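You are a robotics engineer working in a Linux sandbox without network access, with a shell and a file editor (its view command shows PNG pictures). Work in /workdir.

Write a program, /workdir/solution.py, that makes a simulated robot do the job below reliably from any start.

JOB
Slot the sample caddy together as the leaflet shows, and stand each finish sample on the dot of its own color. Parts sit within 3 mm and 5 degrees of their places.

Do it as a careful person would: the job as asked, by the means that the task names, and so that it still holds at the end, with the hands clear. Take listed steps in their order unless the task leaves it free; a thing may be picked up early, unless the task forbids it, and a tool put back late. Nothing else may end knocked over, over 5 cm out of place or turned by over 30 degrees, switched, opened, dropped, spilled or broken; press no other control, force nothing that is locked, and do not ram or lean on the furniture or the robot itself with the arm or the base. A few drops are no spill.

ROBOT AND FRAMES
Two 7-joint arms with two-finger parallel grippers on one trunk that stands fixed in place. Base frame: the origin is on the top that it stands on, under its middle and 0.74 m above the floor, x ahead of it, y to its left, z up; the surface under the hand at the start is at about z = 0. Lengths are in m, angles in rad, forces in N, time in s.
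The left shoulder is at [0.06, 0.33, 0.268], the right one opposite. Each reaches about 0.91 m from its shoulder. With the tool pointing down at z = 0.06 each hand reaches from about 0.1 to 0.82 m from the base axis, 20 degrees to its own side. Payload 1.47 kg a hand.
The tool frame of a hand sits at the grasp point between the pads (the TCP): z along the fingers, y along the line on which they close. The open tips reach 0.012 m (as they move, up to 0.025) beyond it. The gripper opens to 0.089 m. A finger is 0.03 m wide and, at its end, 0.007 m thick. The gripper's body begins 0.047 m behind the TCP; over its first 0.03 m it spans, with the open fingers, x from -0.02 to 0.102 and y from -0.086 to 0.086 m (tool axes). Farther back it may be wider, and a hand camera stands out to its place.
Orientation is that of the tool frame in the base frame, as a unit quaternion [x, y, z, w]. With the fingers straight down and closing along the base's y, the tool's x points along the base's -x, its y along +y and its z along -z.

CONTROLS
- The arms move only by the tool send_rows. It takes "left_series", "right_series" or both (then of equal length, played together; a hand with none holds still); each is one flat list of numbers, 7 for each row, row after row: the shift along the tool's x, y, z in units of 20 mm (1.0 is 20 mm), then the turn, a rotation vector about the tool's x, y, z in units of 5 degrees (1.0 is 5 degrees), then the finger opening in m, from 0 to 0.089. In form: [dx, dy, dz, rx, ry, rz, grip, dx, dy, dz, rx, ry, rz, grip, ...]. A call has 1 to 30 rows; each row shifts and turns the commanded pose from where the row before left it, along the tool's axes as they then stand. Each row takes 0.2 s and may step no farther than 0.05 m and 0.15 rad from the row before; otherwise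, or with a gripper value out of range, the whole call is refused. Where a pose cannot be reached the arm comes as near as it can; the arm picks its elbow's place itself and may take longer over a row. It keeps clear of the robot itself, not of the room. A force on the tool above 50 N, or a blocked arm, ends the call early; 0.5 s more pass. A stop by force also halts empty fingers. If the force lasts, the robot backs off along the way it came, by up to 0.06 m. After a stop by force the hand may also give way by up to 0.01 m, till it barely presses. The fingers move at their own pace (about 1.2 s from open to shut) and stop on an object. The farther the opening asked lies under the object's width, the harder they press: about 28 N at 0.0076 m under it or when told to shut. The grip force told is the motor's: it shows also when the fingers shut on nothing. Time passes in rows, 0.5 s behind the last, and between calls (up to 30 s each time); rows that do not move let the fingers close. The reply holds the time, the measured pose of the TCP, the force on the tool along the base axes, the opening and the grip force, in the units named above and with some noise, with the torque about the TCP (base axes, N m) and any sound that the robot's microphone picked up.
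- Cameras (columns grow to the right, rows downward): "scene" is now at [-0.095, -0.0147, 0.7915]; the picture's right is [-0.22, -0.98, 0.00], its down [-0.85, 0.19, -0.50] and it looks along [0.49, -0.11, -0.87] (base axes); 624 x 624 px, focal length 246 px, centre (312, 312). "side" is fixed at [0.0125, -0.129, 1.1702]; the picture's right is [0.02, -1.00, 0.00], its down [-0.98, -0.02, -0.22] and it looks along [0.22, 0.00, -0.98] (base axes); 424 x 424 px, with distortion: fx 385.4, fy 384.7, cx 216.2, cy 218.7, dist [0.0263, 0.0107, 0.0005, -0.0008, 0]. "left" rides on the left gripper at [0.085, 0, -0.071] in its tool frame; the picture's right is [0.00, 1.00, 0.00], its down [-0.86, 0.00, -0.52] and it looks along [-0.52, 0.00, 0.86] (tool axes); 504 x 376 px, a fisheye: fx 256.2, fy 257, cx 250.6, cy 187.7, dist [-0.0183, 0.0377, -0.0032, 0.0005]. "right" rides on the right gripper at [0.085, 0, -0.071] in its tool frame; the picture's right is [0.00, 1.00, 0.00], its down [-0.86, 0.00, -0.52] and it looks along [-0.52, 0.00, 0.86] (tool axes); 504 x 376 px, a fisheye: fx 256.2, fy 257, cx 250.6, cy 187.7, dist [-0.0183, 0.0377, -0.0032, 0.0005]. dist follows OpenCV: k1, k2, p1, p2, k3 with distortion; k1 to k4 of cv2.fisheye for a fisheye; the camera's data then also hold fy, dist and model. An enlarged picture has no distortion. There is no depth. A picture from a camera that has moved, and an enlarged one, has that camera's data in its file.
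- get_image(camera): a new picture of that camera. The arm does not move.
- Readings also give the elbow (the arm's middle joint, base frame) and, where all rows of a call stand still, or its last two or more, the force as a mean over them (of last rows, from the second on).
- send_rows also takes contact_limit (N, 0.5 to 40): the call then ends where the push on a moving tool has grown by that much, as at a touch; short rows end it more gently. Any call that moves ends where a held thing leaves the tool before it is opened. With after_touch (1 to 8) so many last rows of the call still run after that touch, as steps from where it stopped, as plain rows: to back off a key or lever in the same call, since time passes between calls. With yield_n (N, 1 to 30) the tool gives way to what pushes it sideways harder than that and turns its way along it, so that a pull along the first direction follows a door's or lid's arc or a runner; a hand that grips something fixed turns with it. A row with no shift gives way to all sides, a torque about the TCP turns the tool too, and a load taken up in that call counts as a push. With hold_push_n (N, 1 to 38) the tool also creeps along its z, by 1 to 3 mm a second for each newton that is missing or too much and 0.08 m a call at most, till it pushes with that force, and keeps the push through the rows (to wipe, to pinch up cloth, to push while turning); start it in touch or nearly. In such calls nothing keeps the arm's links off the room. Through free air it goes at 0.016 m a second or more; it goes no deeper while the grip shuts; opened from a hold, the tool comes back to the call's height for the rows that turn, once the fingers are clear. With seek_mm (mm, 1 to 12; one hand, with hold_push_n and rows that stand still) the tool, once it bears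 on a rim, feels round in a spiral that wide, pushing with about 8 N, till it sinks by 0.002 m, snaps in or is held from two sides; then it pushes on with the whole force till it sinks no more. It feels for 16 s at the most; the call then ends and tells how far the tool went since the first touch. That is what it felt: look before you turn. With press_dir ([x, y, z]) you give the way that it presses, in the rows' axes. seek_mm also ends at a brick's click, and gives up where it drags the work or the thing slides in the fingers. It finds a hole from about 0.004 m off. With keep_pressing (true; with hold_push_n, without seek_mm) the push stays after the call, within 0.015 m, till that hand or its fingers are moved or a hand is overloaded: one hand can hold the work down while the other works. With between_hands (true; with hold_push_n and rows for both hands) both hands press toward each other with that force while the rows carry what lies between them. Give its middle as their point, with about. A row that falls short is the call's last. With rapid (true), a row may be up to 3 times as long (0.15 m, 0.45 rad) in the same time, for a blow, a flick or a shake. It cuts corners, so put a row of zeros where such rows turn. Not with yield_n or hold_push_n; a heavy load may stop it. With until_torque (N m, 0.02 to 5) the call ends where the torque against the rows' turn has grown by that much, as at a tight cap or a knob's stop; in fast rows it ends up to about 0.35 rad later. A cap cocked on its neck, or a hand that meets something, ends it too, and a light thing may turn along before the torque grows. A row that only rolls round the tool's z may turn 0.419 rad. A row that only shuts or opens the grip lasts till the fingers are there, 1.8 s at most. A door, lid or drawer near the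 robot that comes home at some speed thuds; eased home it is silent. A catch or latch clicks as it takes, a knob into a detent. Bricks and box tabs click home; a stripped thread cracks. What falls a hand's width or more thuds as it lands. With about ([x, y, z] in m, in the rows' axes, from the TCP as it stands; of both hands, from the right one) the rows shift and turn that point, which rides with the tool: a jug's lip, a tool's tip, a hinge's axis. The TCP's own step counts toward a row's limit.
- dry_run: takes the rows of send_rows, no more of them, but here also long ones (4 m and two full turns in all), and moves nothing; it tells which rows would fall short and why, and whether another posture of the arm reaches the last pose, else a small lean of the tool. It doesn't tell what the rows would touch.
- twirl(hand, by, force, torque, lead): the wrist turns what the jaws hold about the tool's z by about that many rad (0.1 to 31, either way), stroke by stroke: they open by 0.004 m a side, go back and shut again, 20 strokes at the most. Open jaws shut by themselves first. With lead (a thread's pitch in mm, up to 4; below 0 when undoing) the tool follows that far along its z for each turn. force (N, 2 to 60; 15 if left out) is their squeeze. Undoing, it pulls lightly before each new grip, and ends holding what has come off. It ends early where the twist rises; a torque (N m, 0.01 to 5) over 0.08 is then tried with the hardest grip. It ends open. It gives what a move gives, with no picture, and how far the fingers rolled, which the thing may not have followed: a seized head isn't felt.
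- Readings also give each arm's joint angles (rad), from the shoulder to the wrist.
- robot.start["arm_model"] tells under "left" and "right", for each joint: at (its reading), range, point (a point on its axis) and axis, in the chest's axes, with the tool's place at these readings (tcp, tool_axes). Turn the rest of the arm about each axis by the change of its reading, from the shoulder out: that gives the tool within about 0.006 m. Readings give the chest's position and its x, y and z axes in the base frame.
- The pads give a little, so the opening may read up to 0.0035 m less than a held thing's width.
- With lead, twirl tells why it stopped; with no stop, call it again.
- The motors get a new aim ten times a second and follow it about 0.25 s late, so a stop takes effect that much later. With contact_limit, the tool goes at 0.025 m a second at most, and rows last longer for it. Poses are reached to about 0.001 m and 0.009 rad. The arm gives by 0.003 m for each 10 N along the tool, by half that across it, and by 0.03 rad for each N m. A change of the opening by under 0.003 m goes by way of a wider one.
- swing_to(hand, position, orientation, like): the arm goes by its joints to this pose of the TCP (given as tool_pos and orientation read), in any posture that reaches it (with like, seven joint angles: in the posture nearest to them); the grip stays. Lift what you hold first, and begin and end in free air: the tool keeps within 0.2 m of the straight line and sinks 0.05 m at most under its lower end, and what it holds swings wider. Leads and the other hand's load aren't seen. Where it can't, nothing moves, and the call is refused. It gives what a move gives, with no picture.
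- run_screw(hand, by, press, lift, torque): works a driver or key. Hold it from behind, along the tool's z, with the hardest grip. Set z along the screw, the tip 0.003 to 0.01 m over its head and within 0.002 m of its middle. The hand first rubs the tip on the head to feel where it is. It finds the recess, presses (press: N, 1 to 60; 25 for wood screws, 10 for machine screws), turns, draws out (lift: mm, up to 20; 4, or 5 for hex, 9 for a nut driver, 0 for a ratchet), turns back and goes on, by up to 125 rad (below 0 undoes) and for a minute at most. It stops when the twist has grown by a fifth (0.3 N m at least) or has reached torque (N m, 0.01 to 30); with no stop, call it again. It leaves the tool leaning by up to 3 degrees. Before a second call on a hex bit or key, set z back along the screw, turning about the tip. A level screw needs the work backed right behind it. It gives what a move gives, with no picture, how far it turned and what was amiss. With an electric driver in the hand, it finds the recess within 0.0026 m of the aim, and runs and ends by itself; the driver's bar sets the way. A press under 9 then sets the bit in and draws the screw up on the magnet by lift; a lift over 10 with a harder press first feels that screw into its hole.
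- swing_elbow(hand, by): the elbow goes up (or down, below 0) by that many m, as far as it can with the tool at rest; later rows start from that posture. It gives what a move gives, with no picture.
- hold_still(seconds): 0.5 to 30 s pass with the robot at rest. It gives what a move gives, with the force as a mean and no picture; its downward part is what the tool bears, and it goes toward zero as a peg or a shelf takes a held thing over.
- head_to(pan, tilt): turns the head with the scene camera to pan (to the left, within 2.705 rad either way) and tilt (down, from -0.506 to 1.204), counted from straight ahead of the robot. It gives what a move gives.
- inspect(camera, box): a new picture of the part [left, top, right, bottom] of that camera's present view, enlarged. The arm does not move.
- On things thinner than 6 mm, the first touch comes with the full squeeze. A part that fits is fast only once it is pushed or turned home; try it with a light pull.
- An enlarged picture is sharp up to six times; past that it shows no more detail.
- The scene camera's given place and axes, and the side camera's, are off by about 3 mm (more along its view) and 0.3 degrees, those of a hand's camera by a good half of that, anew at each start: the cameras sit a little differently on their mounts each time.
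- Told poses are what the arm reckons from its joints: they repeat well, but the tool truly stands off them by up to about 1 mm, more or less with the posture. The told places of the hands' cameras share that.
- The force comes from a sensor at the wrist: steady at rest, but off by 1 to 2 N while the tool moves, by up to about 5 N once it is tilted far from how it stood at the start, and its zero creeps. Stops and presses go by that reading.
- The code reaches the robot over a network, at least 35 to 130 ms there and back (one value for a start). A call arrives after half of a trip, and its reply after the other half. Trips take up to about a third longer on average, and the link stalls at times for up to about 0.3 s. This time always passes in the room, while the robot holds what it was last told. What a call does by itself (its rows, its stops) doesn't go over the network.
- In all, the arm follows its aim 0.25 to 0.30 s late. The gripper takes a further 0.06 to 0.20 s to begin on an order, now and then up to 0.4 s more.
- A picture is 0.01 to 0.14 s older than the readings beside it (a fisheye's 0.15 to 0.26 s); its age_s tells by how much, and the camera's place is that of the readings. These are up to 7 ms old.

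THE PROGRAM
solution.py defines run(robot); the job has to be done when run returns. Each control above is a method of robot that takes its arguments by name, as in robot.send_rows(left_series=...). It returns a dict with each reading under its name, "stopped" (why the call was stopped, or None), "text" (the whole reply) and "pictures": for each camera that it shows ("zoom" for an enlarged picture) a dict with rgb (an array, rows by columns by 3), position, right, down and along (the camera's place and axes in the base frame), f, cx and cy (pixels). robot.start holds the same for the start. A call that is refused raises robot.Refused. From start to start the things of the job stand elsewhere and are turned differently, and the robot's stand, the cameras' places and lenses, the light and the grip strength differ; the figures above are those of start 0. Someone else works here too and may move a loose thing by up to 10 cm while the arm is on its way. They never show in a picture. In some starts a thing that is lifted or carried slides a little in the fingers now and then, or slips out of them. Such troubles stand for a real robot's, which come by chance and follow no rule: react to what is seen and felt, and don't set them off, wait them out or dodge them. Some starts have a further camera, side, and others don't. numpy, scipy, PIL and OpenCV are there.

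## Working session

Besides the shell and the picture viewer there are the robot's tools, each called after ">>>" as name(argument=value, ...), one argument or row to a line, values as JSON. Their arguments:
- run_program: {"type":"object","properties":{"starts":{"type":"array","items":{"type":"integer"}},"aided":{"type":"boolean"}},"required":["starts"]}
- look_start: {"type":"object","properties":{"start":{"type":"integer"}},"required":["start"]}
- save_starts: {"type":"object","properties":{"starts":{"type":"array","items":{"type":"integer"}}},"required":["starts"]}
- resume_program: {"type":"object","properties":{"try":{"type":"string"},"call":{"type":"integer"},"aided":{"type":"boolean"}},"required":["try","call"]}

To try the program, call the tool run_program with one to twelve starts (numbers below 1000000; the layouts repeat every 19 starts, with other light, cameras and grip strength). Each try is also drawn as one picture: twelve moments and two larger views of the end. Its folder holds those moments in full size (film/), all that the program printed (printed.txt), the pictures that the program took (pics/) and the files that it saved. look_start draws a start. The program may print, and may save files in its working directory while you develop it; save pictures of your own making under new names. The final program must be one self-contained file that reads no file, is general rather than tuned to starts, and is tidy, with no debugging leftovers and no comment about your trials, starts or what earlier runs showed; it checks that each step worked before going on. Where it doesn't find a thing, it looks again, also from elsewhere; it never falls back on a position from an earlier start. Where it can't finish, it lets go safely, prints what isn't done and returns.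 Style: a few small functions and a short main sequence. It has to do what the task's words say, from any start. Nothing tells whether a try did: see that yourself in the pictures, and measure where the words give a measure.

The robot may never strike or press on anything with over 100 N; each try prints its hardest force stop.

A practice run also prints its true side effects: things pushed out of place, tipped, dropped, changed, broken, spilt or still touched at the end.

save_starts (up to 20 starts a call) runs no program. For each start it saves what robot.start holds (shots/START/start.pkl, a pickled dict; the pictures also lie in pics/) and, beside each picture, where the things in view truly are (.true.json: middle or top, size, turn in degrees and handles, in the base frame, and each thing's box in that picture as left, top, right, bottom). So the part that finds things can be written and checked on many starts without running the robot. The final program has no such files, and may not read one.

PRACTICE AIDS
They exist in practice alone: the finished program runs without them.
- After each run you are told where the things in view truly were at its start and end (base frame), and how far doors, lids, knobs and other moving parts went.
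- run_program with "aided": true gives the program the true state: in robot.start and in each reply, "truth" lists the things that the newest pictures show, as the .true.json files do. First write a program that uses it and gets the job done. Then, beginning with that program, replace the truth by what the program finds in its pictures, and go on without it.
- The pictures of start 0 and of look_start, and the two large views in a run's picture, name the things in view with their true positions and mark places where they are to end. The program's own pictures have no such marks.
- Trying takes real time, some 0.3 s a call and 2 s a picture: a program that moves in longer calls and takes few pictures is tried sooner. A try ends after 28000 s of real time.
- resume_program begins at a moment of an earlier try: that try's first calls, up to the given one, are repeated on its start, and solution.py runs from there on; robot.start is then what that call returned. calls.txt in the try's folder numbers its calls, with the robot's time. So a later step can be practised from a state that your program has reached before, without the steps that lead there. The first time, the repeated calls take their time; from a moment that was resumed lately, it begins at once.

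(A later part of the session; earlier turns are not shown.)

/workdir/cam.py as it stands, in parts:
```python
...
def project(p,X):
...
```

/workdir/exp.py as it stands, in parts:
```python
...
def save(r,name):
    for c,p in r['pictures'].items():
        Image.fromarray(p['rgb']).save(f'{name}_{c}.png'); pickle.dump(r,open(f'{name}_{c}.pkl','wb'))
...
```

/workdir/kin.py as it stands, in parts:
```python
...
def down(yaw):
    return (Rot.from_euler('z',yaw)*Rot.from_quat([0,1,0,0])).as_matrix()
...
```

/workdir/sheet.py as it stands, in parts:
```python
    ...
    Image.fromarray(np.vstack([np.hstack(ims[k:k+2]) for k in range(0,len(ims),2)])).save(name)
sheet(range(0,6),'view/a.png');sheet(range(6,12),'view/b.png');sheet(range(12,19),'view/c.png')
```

View /workdir/view/a.png

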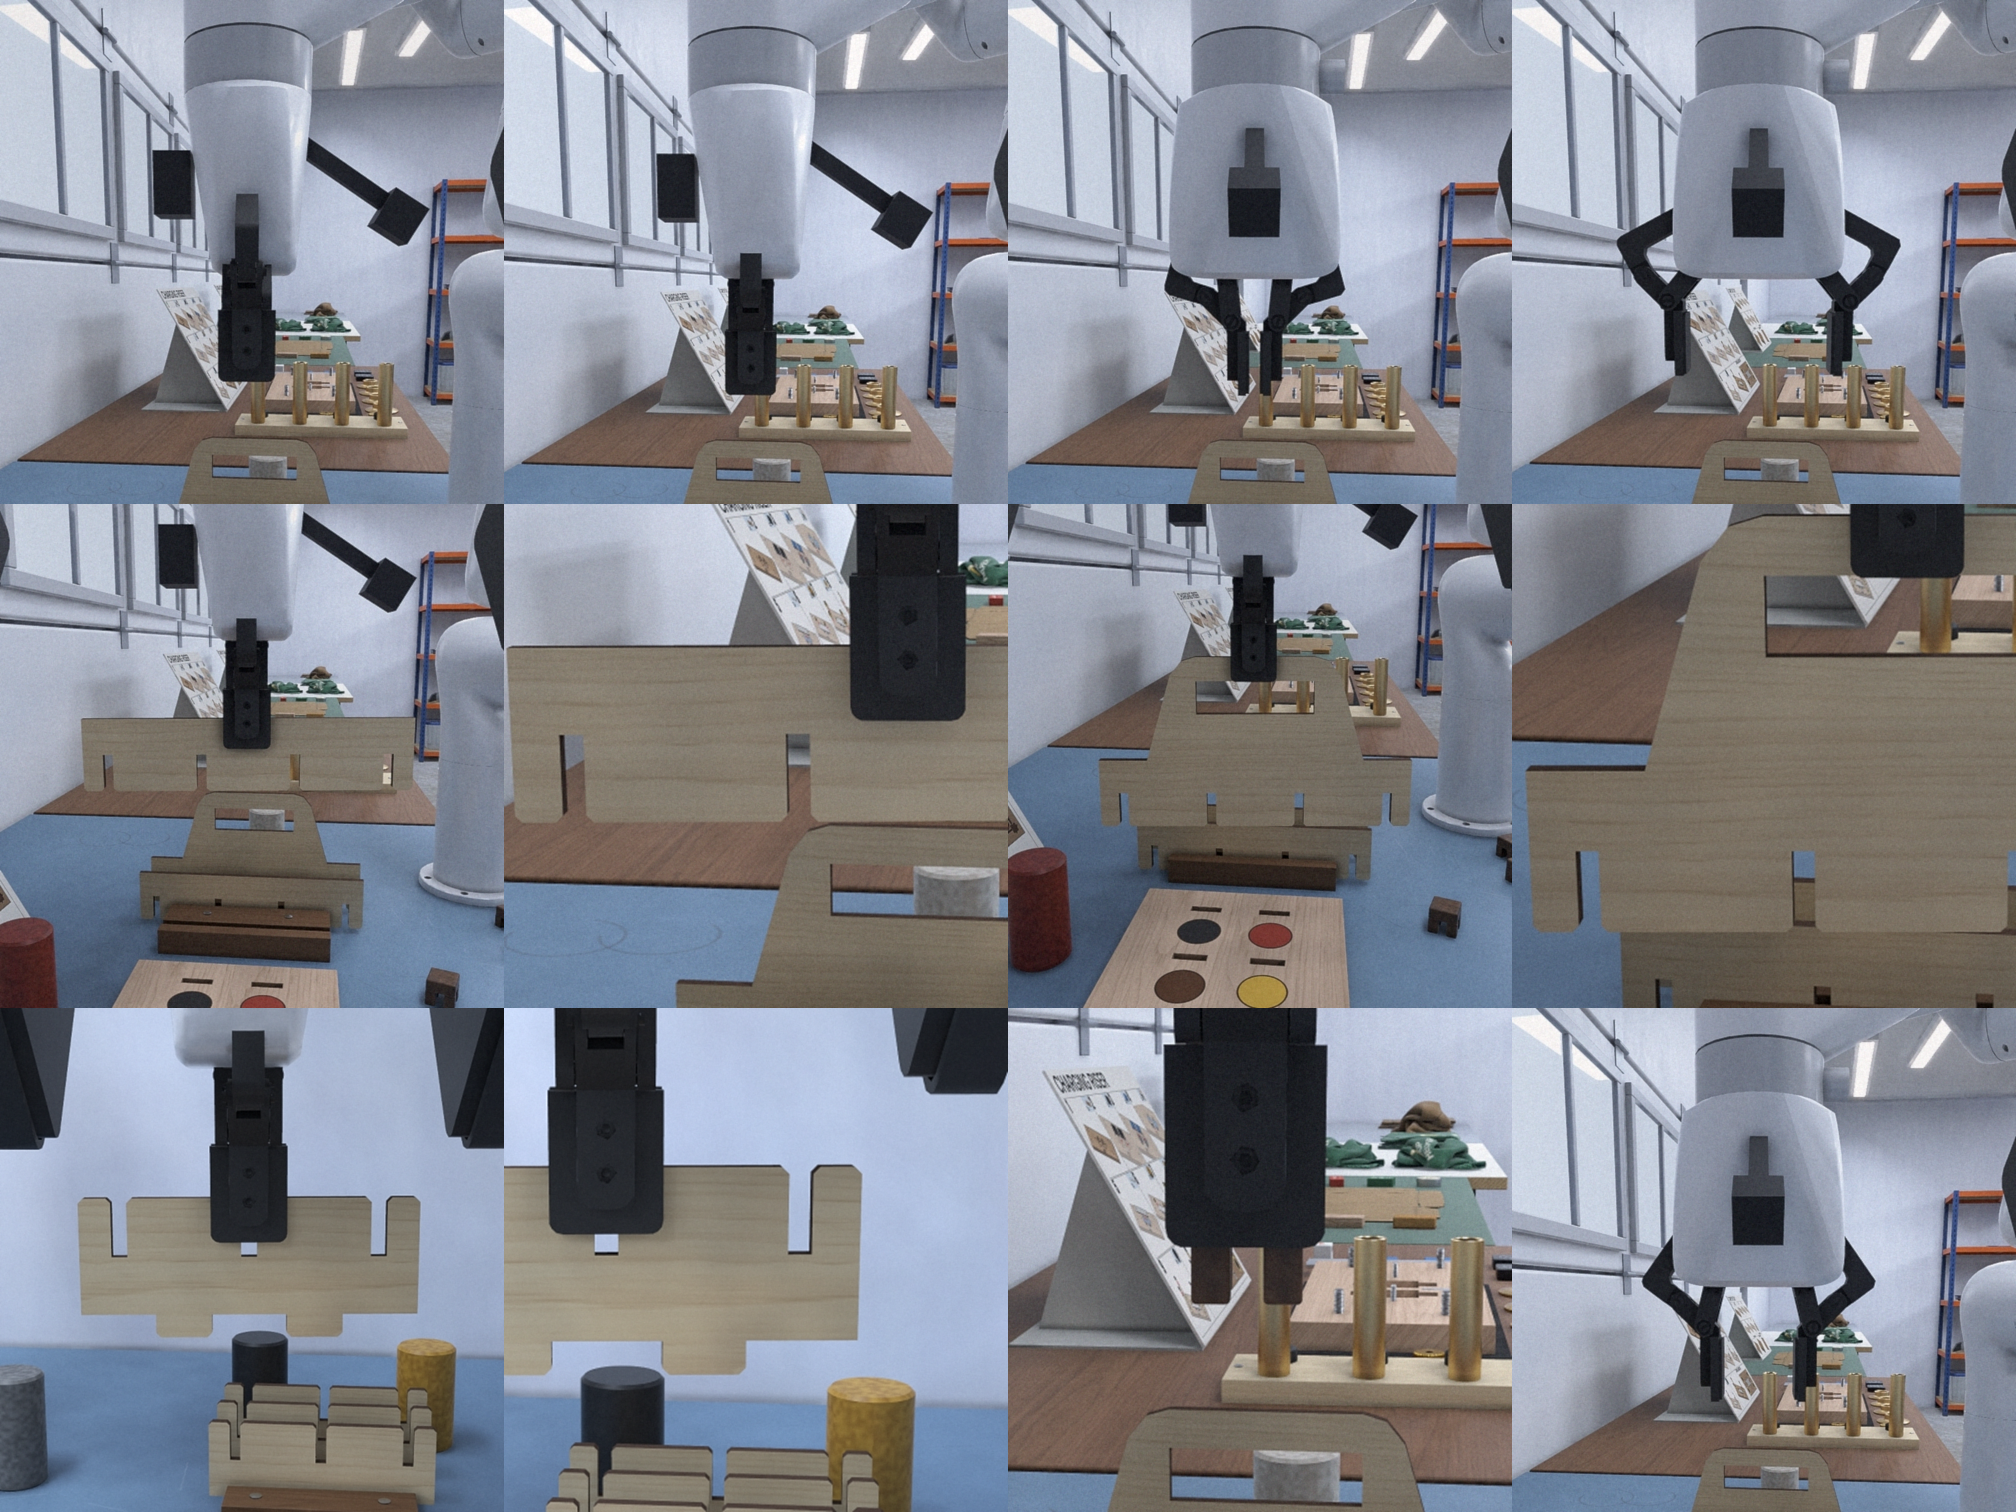

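```bash
cd /workdir; cat > rect.py <<'E'
from cam import *
from PIL import Image
from scipy.spatial.transform import Rotation as Rot
def rect(f,h,a0,a1,z0,z1,res,plane='xz',off=0,step=10):
    r=pickle.load(open(f,'rb'));p=list(r['pictures'].values())[0]
    P,R=h
    A,Z=np.meshgrid(np.arange(a0,a1,res),np.arange(z0,z1,res))
    T=np.stack([A,A*0+off,Z] if plane=='xz' else [A*0+off,A,Z],-1)/1000
    uv=project(p,P+T@R.T).astype(np.float32)-0.5
    im=cv2.remap(p['rgb'],uv[...,0],uv[...,1],cv2.INTER_CUBIC)
    im=np.clip((im/255.)**0.7*255,0,255).astype(np.uint8)
    for k in range(-300,300,step):
        c=int(round((k-a0)/res));rr=int(round((k-z0)/res))
        if 0<=c<im.shape[1]: im[::3,c]=(255,0,0);cv2.putText(im,str(k),(c,12),0,0.35,(255,255,0))
        if 0<=rr<im.shape[0]: im[rr,::3]=(255,0,0);cv2.putText(im,str(k),(0,rr),0,0.35,(255,255,0))
    return im
from kin import down
d='runs/005_start12/'
S=np.array([0.33,-0.0495,0.24])
a=[rect(d+'side0.006_zoom.pkl',(S,down(0)),-70,115,-170,35,0.3)]+[rect(d+f'front{g}_zoom.pkl',(S,down(-np.pi/2)),-100,100,-170,35,0.3,'yz') for g in (0.006,0.024)]
b=[rect(d+f'front{g}_zoom.pkl',(S,down(-np.pi/2)),-100,100,-110,35,0.3,'yz') for g in (0.045,0.06,0.089)]
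a=np.hstack(a);b=np.hstack(b);w=min(a.shape[1],b.shape[1])
Image.fromarray(np.vstack([a[:,:w],b[:,:w]])).save('view/a.png')
a=rect(d+'div_zoom.pkl',(np.array([0.3297,0.0508,0.2398]),down(0)),-80,80,0,70,0.14,off=-3)
b=rect(d+'clip_zoom.pkl',(np.array([0.3298,0.0502,0.27]),down(0)),-20,20,10,45,0.07,off=11.5,step=5)
c=rect(d+'handle_zoom.pkl',(S,down(0)),-120,120,0,140,0.2,off=3)
e=rect(d+'handle2_zoom.pkl',(S,down(0)),-120,-20,0,140,0.2,off=3)
a=np.hstack([a[:500],b[:500]]);c=np.hstack([c,e]);w=min(a.shape[1],c.shape[1])
Image.fromarray(np.vstack([a[:,:w],c[:,:w]])).save('view/b.png')
E
python3 rect.py
```

```text
(no output)
```

View /workdir/view/a.png

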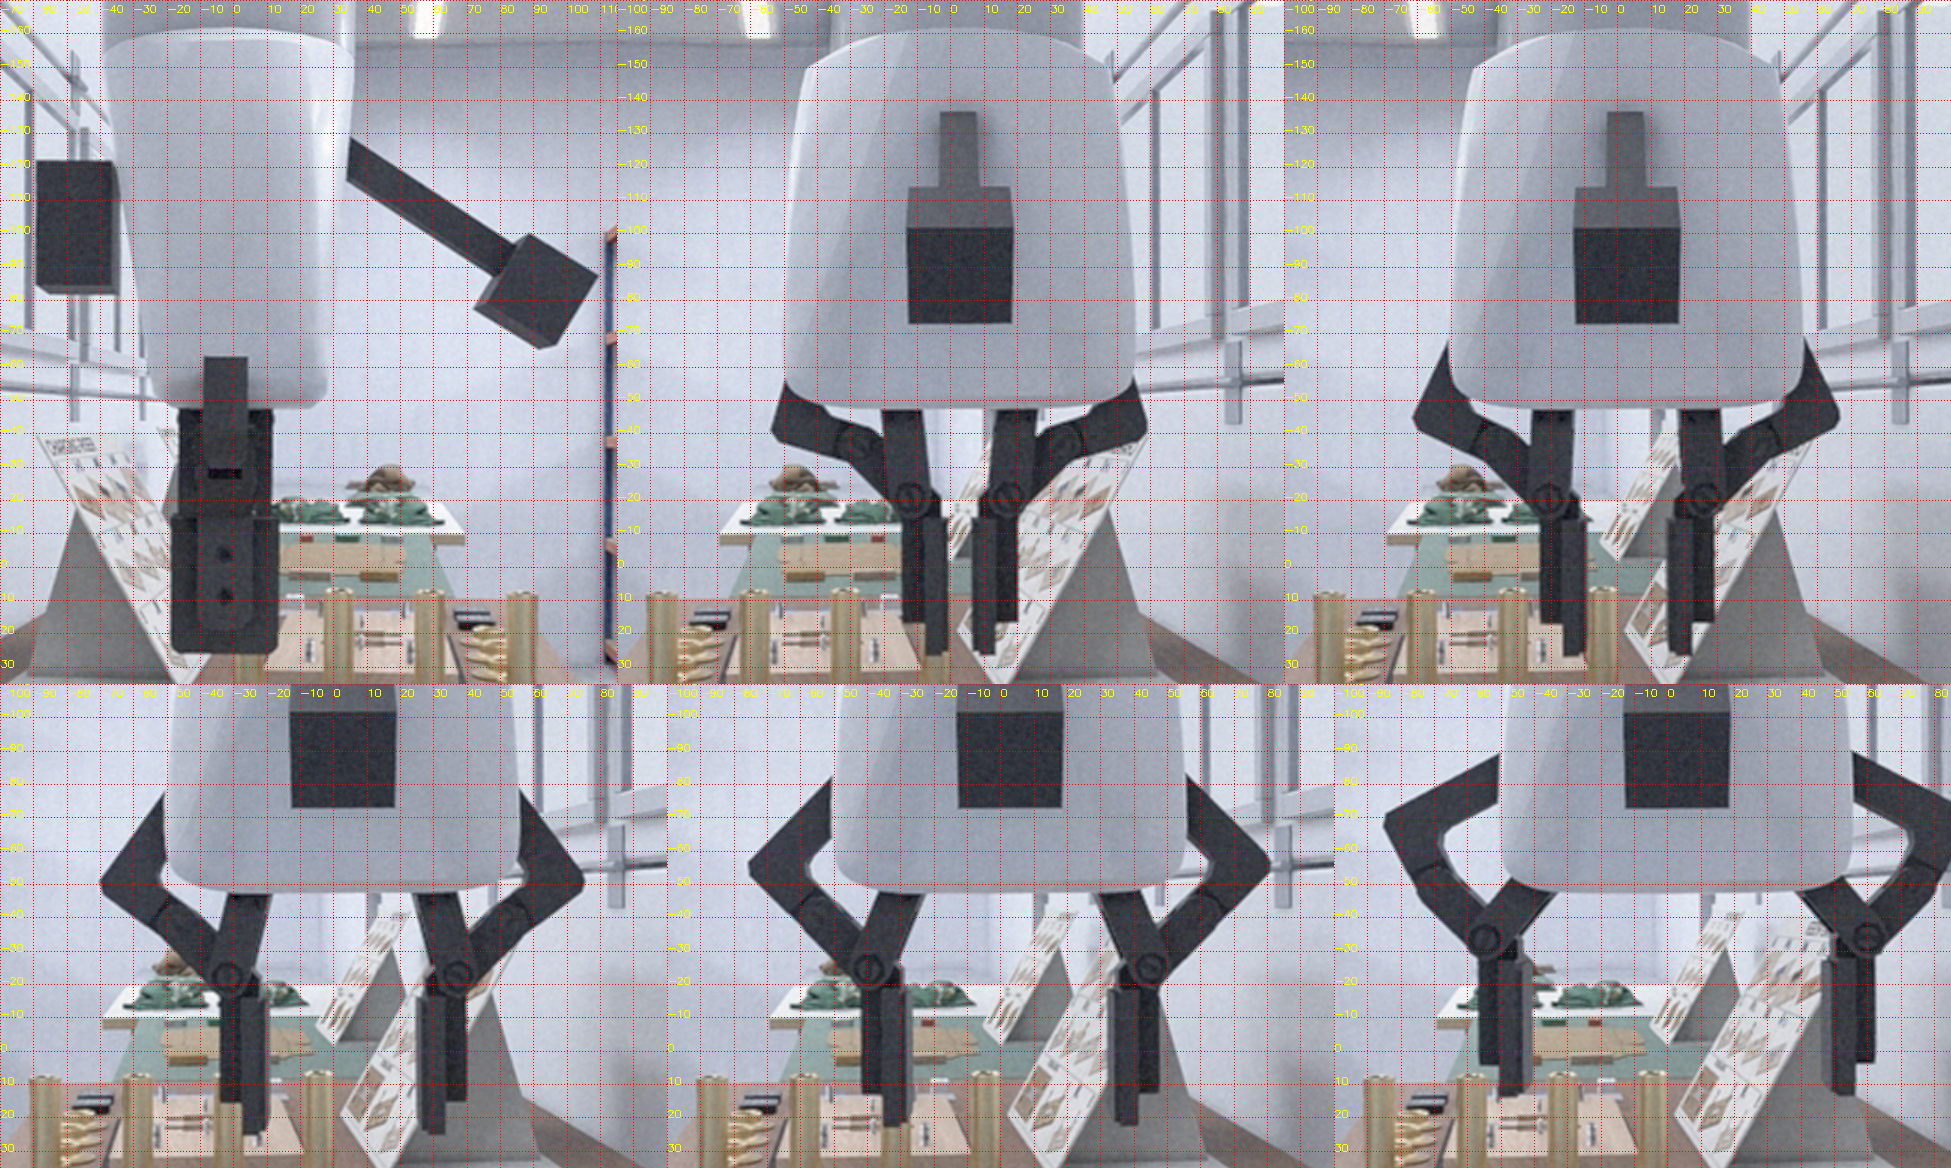

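View /workdir/view/b.png

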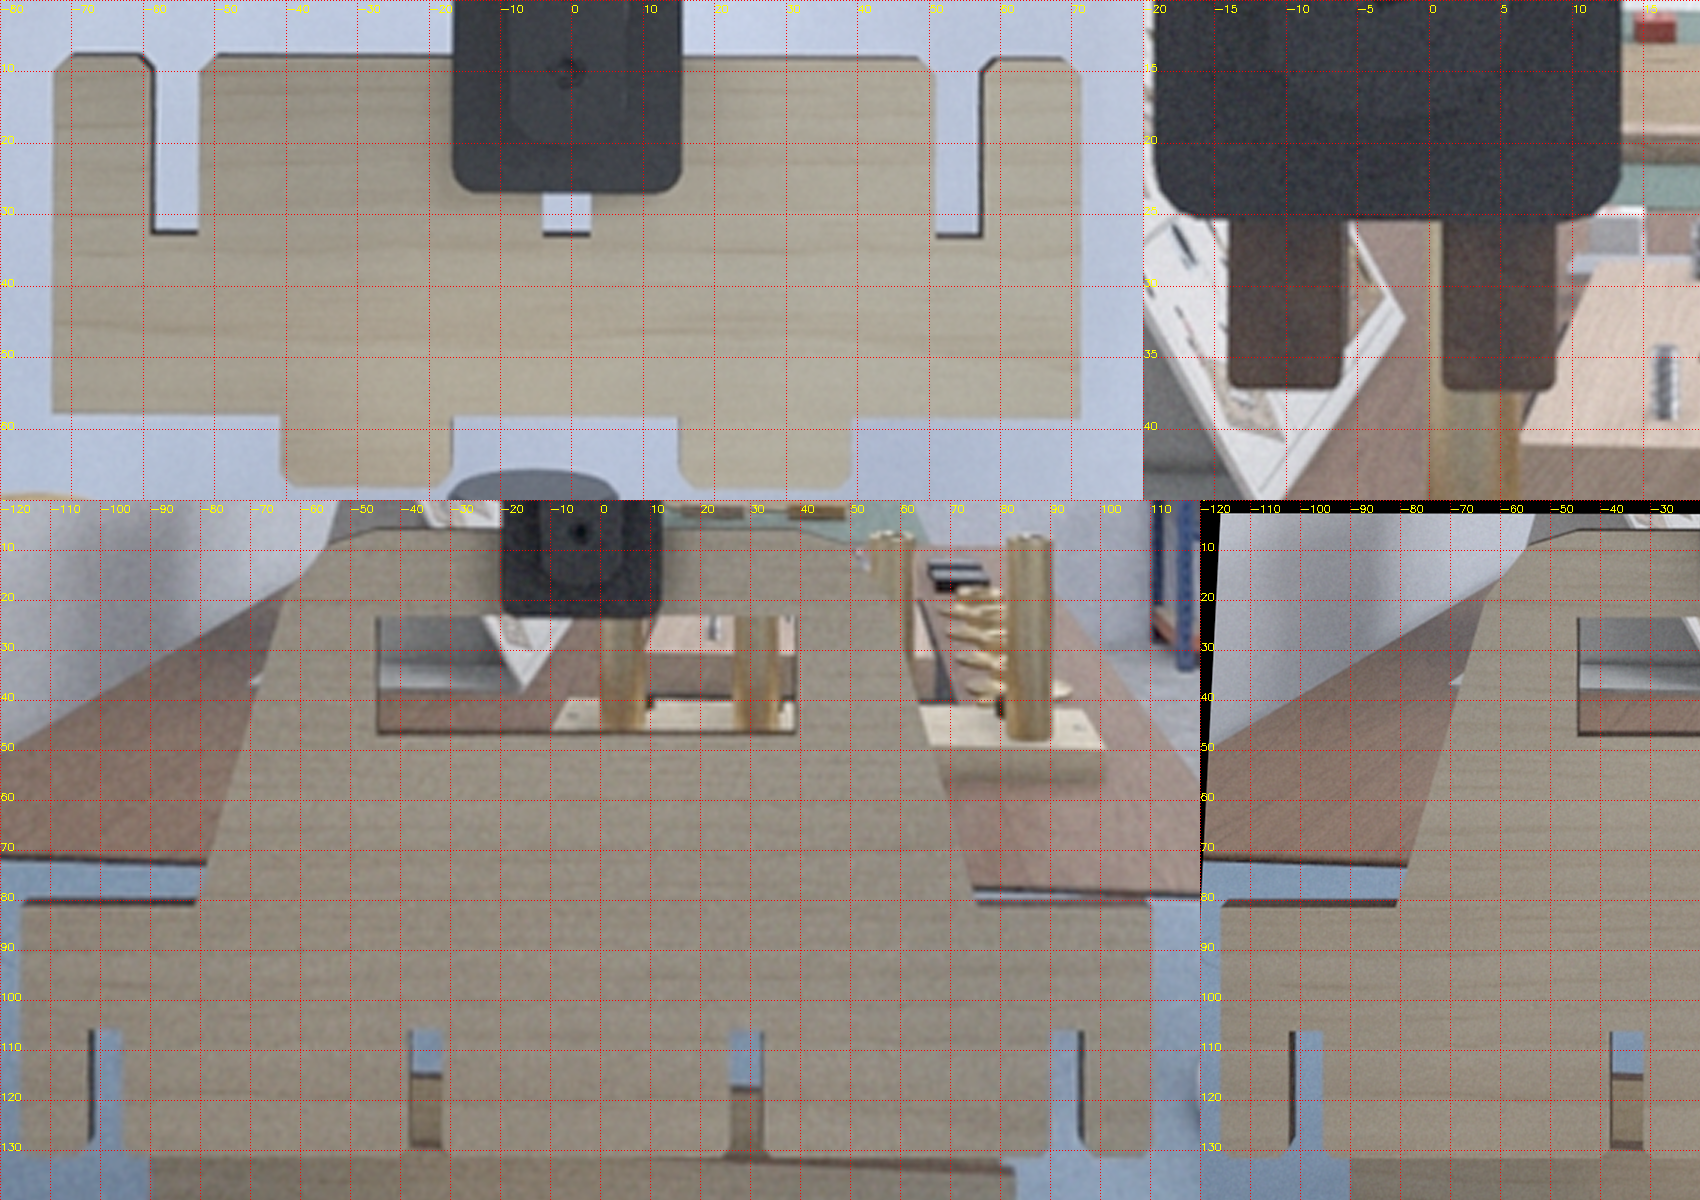

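```bash
cd /workdir; python3 - <<'E'
from cam import *
from PIL import Image
from scipy.spatial.transform import Rotation as Rot
def rect(p,c,yaw,z,res,ex=100,ey=150):
    X,Y=np.meshgrid(np.arange(ex,-ex,-res),np.arange(ey,-ey,-res),indexing='ij')
    P=Rot.from_euler('z',yaw).apply(np.stack([X,Y,X*0],-1).reshape(-1,3)/1000).reshape(X.shape+(3,))+[*c,z]
    uv=project(p,P).astype(np.float32)-0.5
    im=cv2.remap(p['rgb'],uv[...,0],uv[...,1],cv2.INTER_CUBIC)
    for k in range(-300,300,10):
        c=int(round((ey-k)/res));rr=int(round((ex-k)/res))
        if 0<=c<im.shape[1]: im[::3,c]=(255,0,0);cv2.putText(im,str(k),(c,12),0,0.35,(255,255,0))
        if 0<=rr<im.shape[0]: im[rr,::3]=(255,0,0);cv2.putText(im,str(k),(0,rr),0,0.35,(255,255,0))
    return im
a=rect(pickle.load(open('runs/003_start12/basez_zoom.pkl','rb')),(0.353,0.02),np.radians(-6),0.015,0.3)
b=rect(pickle.load(open('runs/002_start12/base_zoom.pkl','rb')),(0.353,0.02),np.radians(-6),0.015,0.3)
d='runs/005_start12/'
f=lambda n:np.array(Image.open(d+n+'.png'))
c=np.vstack([np.hstack([f(n) for n in r]) for r in [['div_pre_left','div_grip_left','div_held_left','clip_held_right'],['long_pre_right','long_held_right','handle_pre_right','handle_held_right']]])
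Image.fromarray(np.vstack([np.hstack([a,b]),c[:,:2000]])).save('view/a.png')
E
```

```text
(no output)
```

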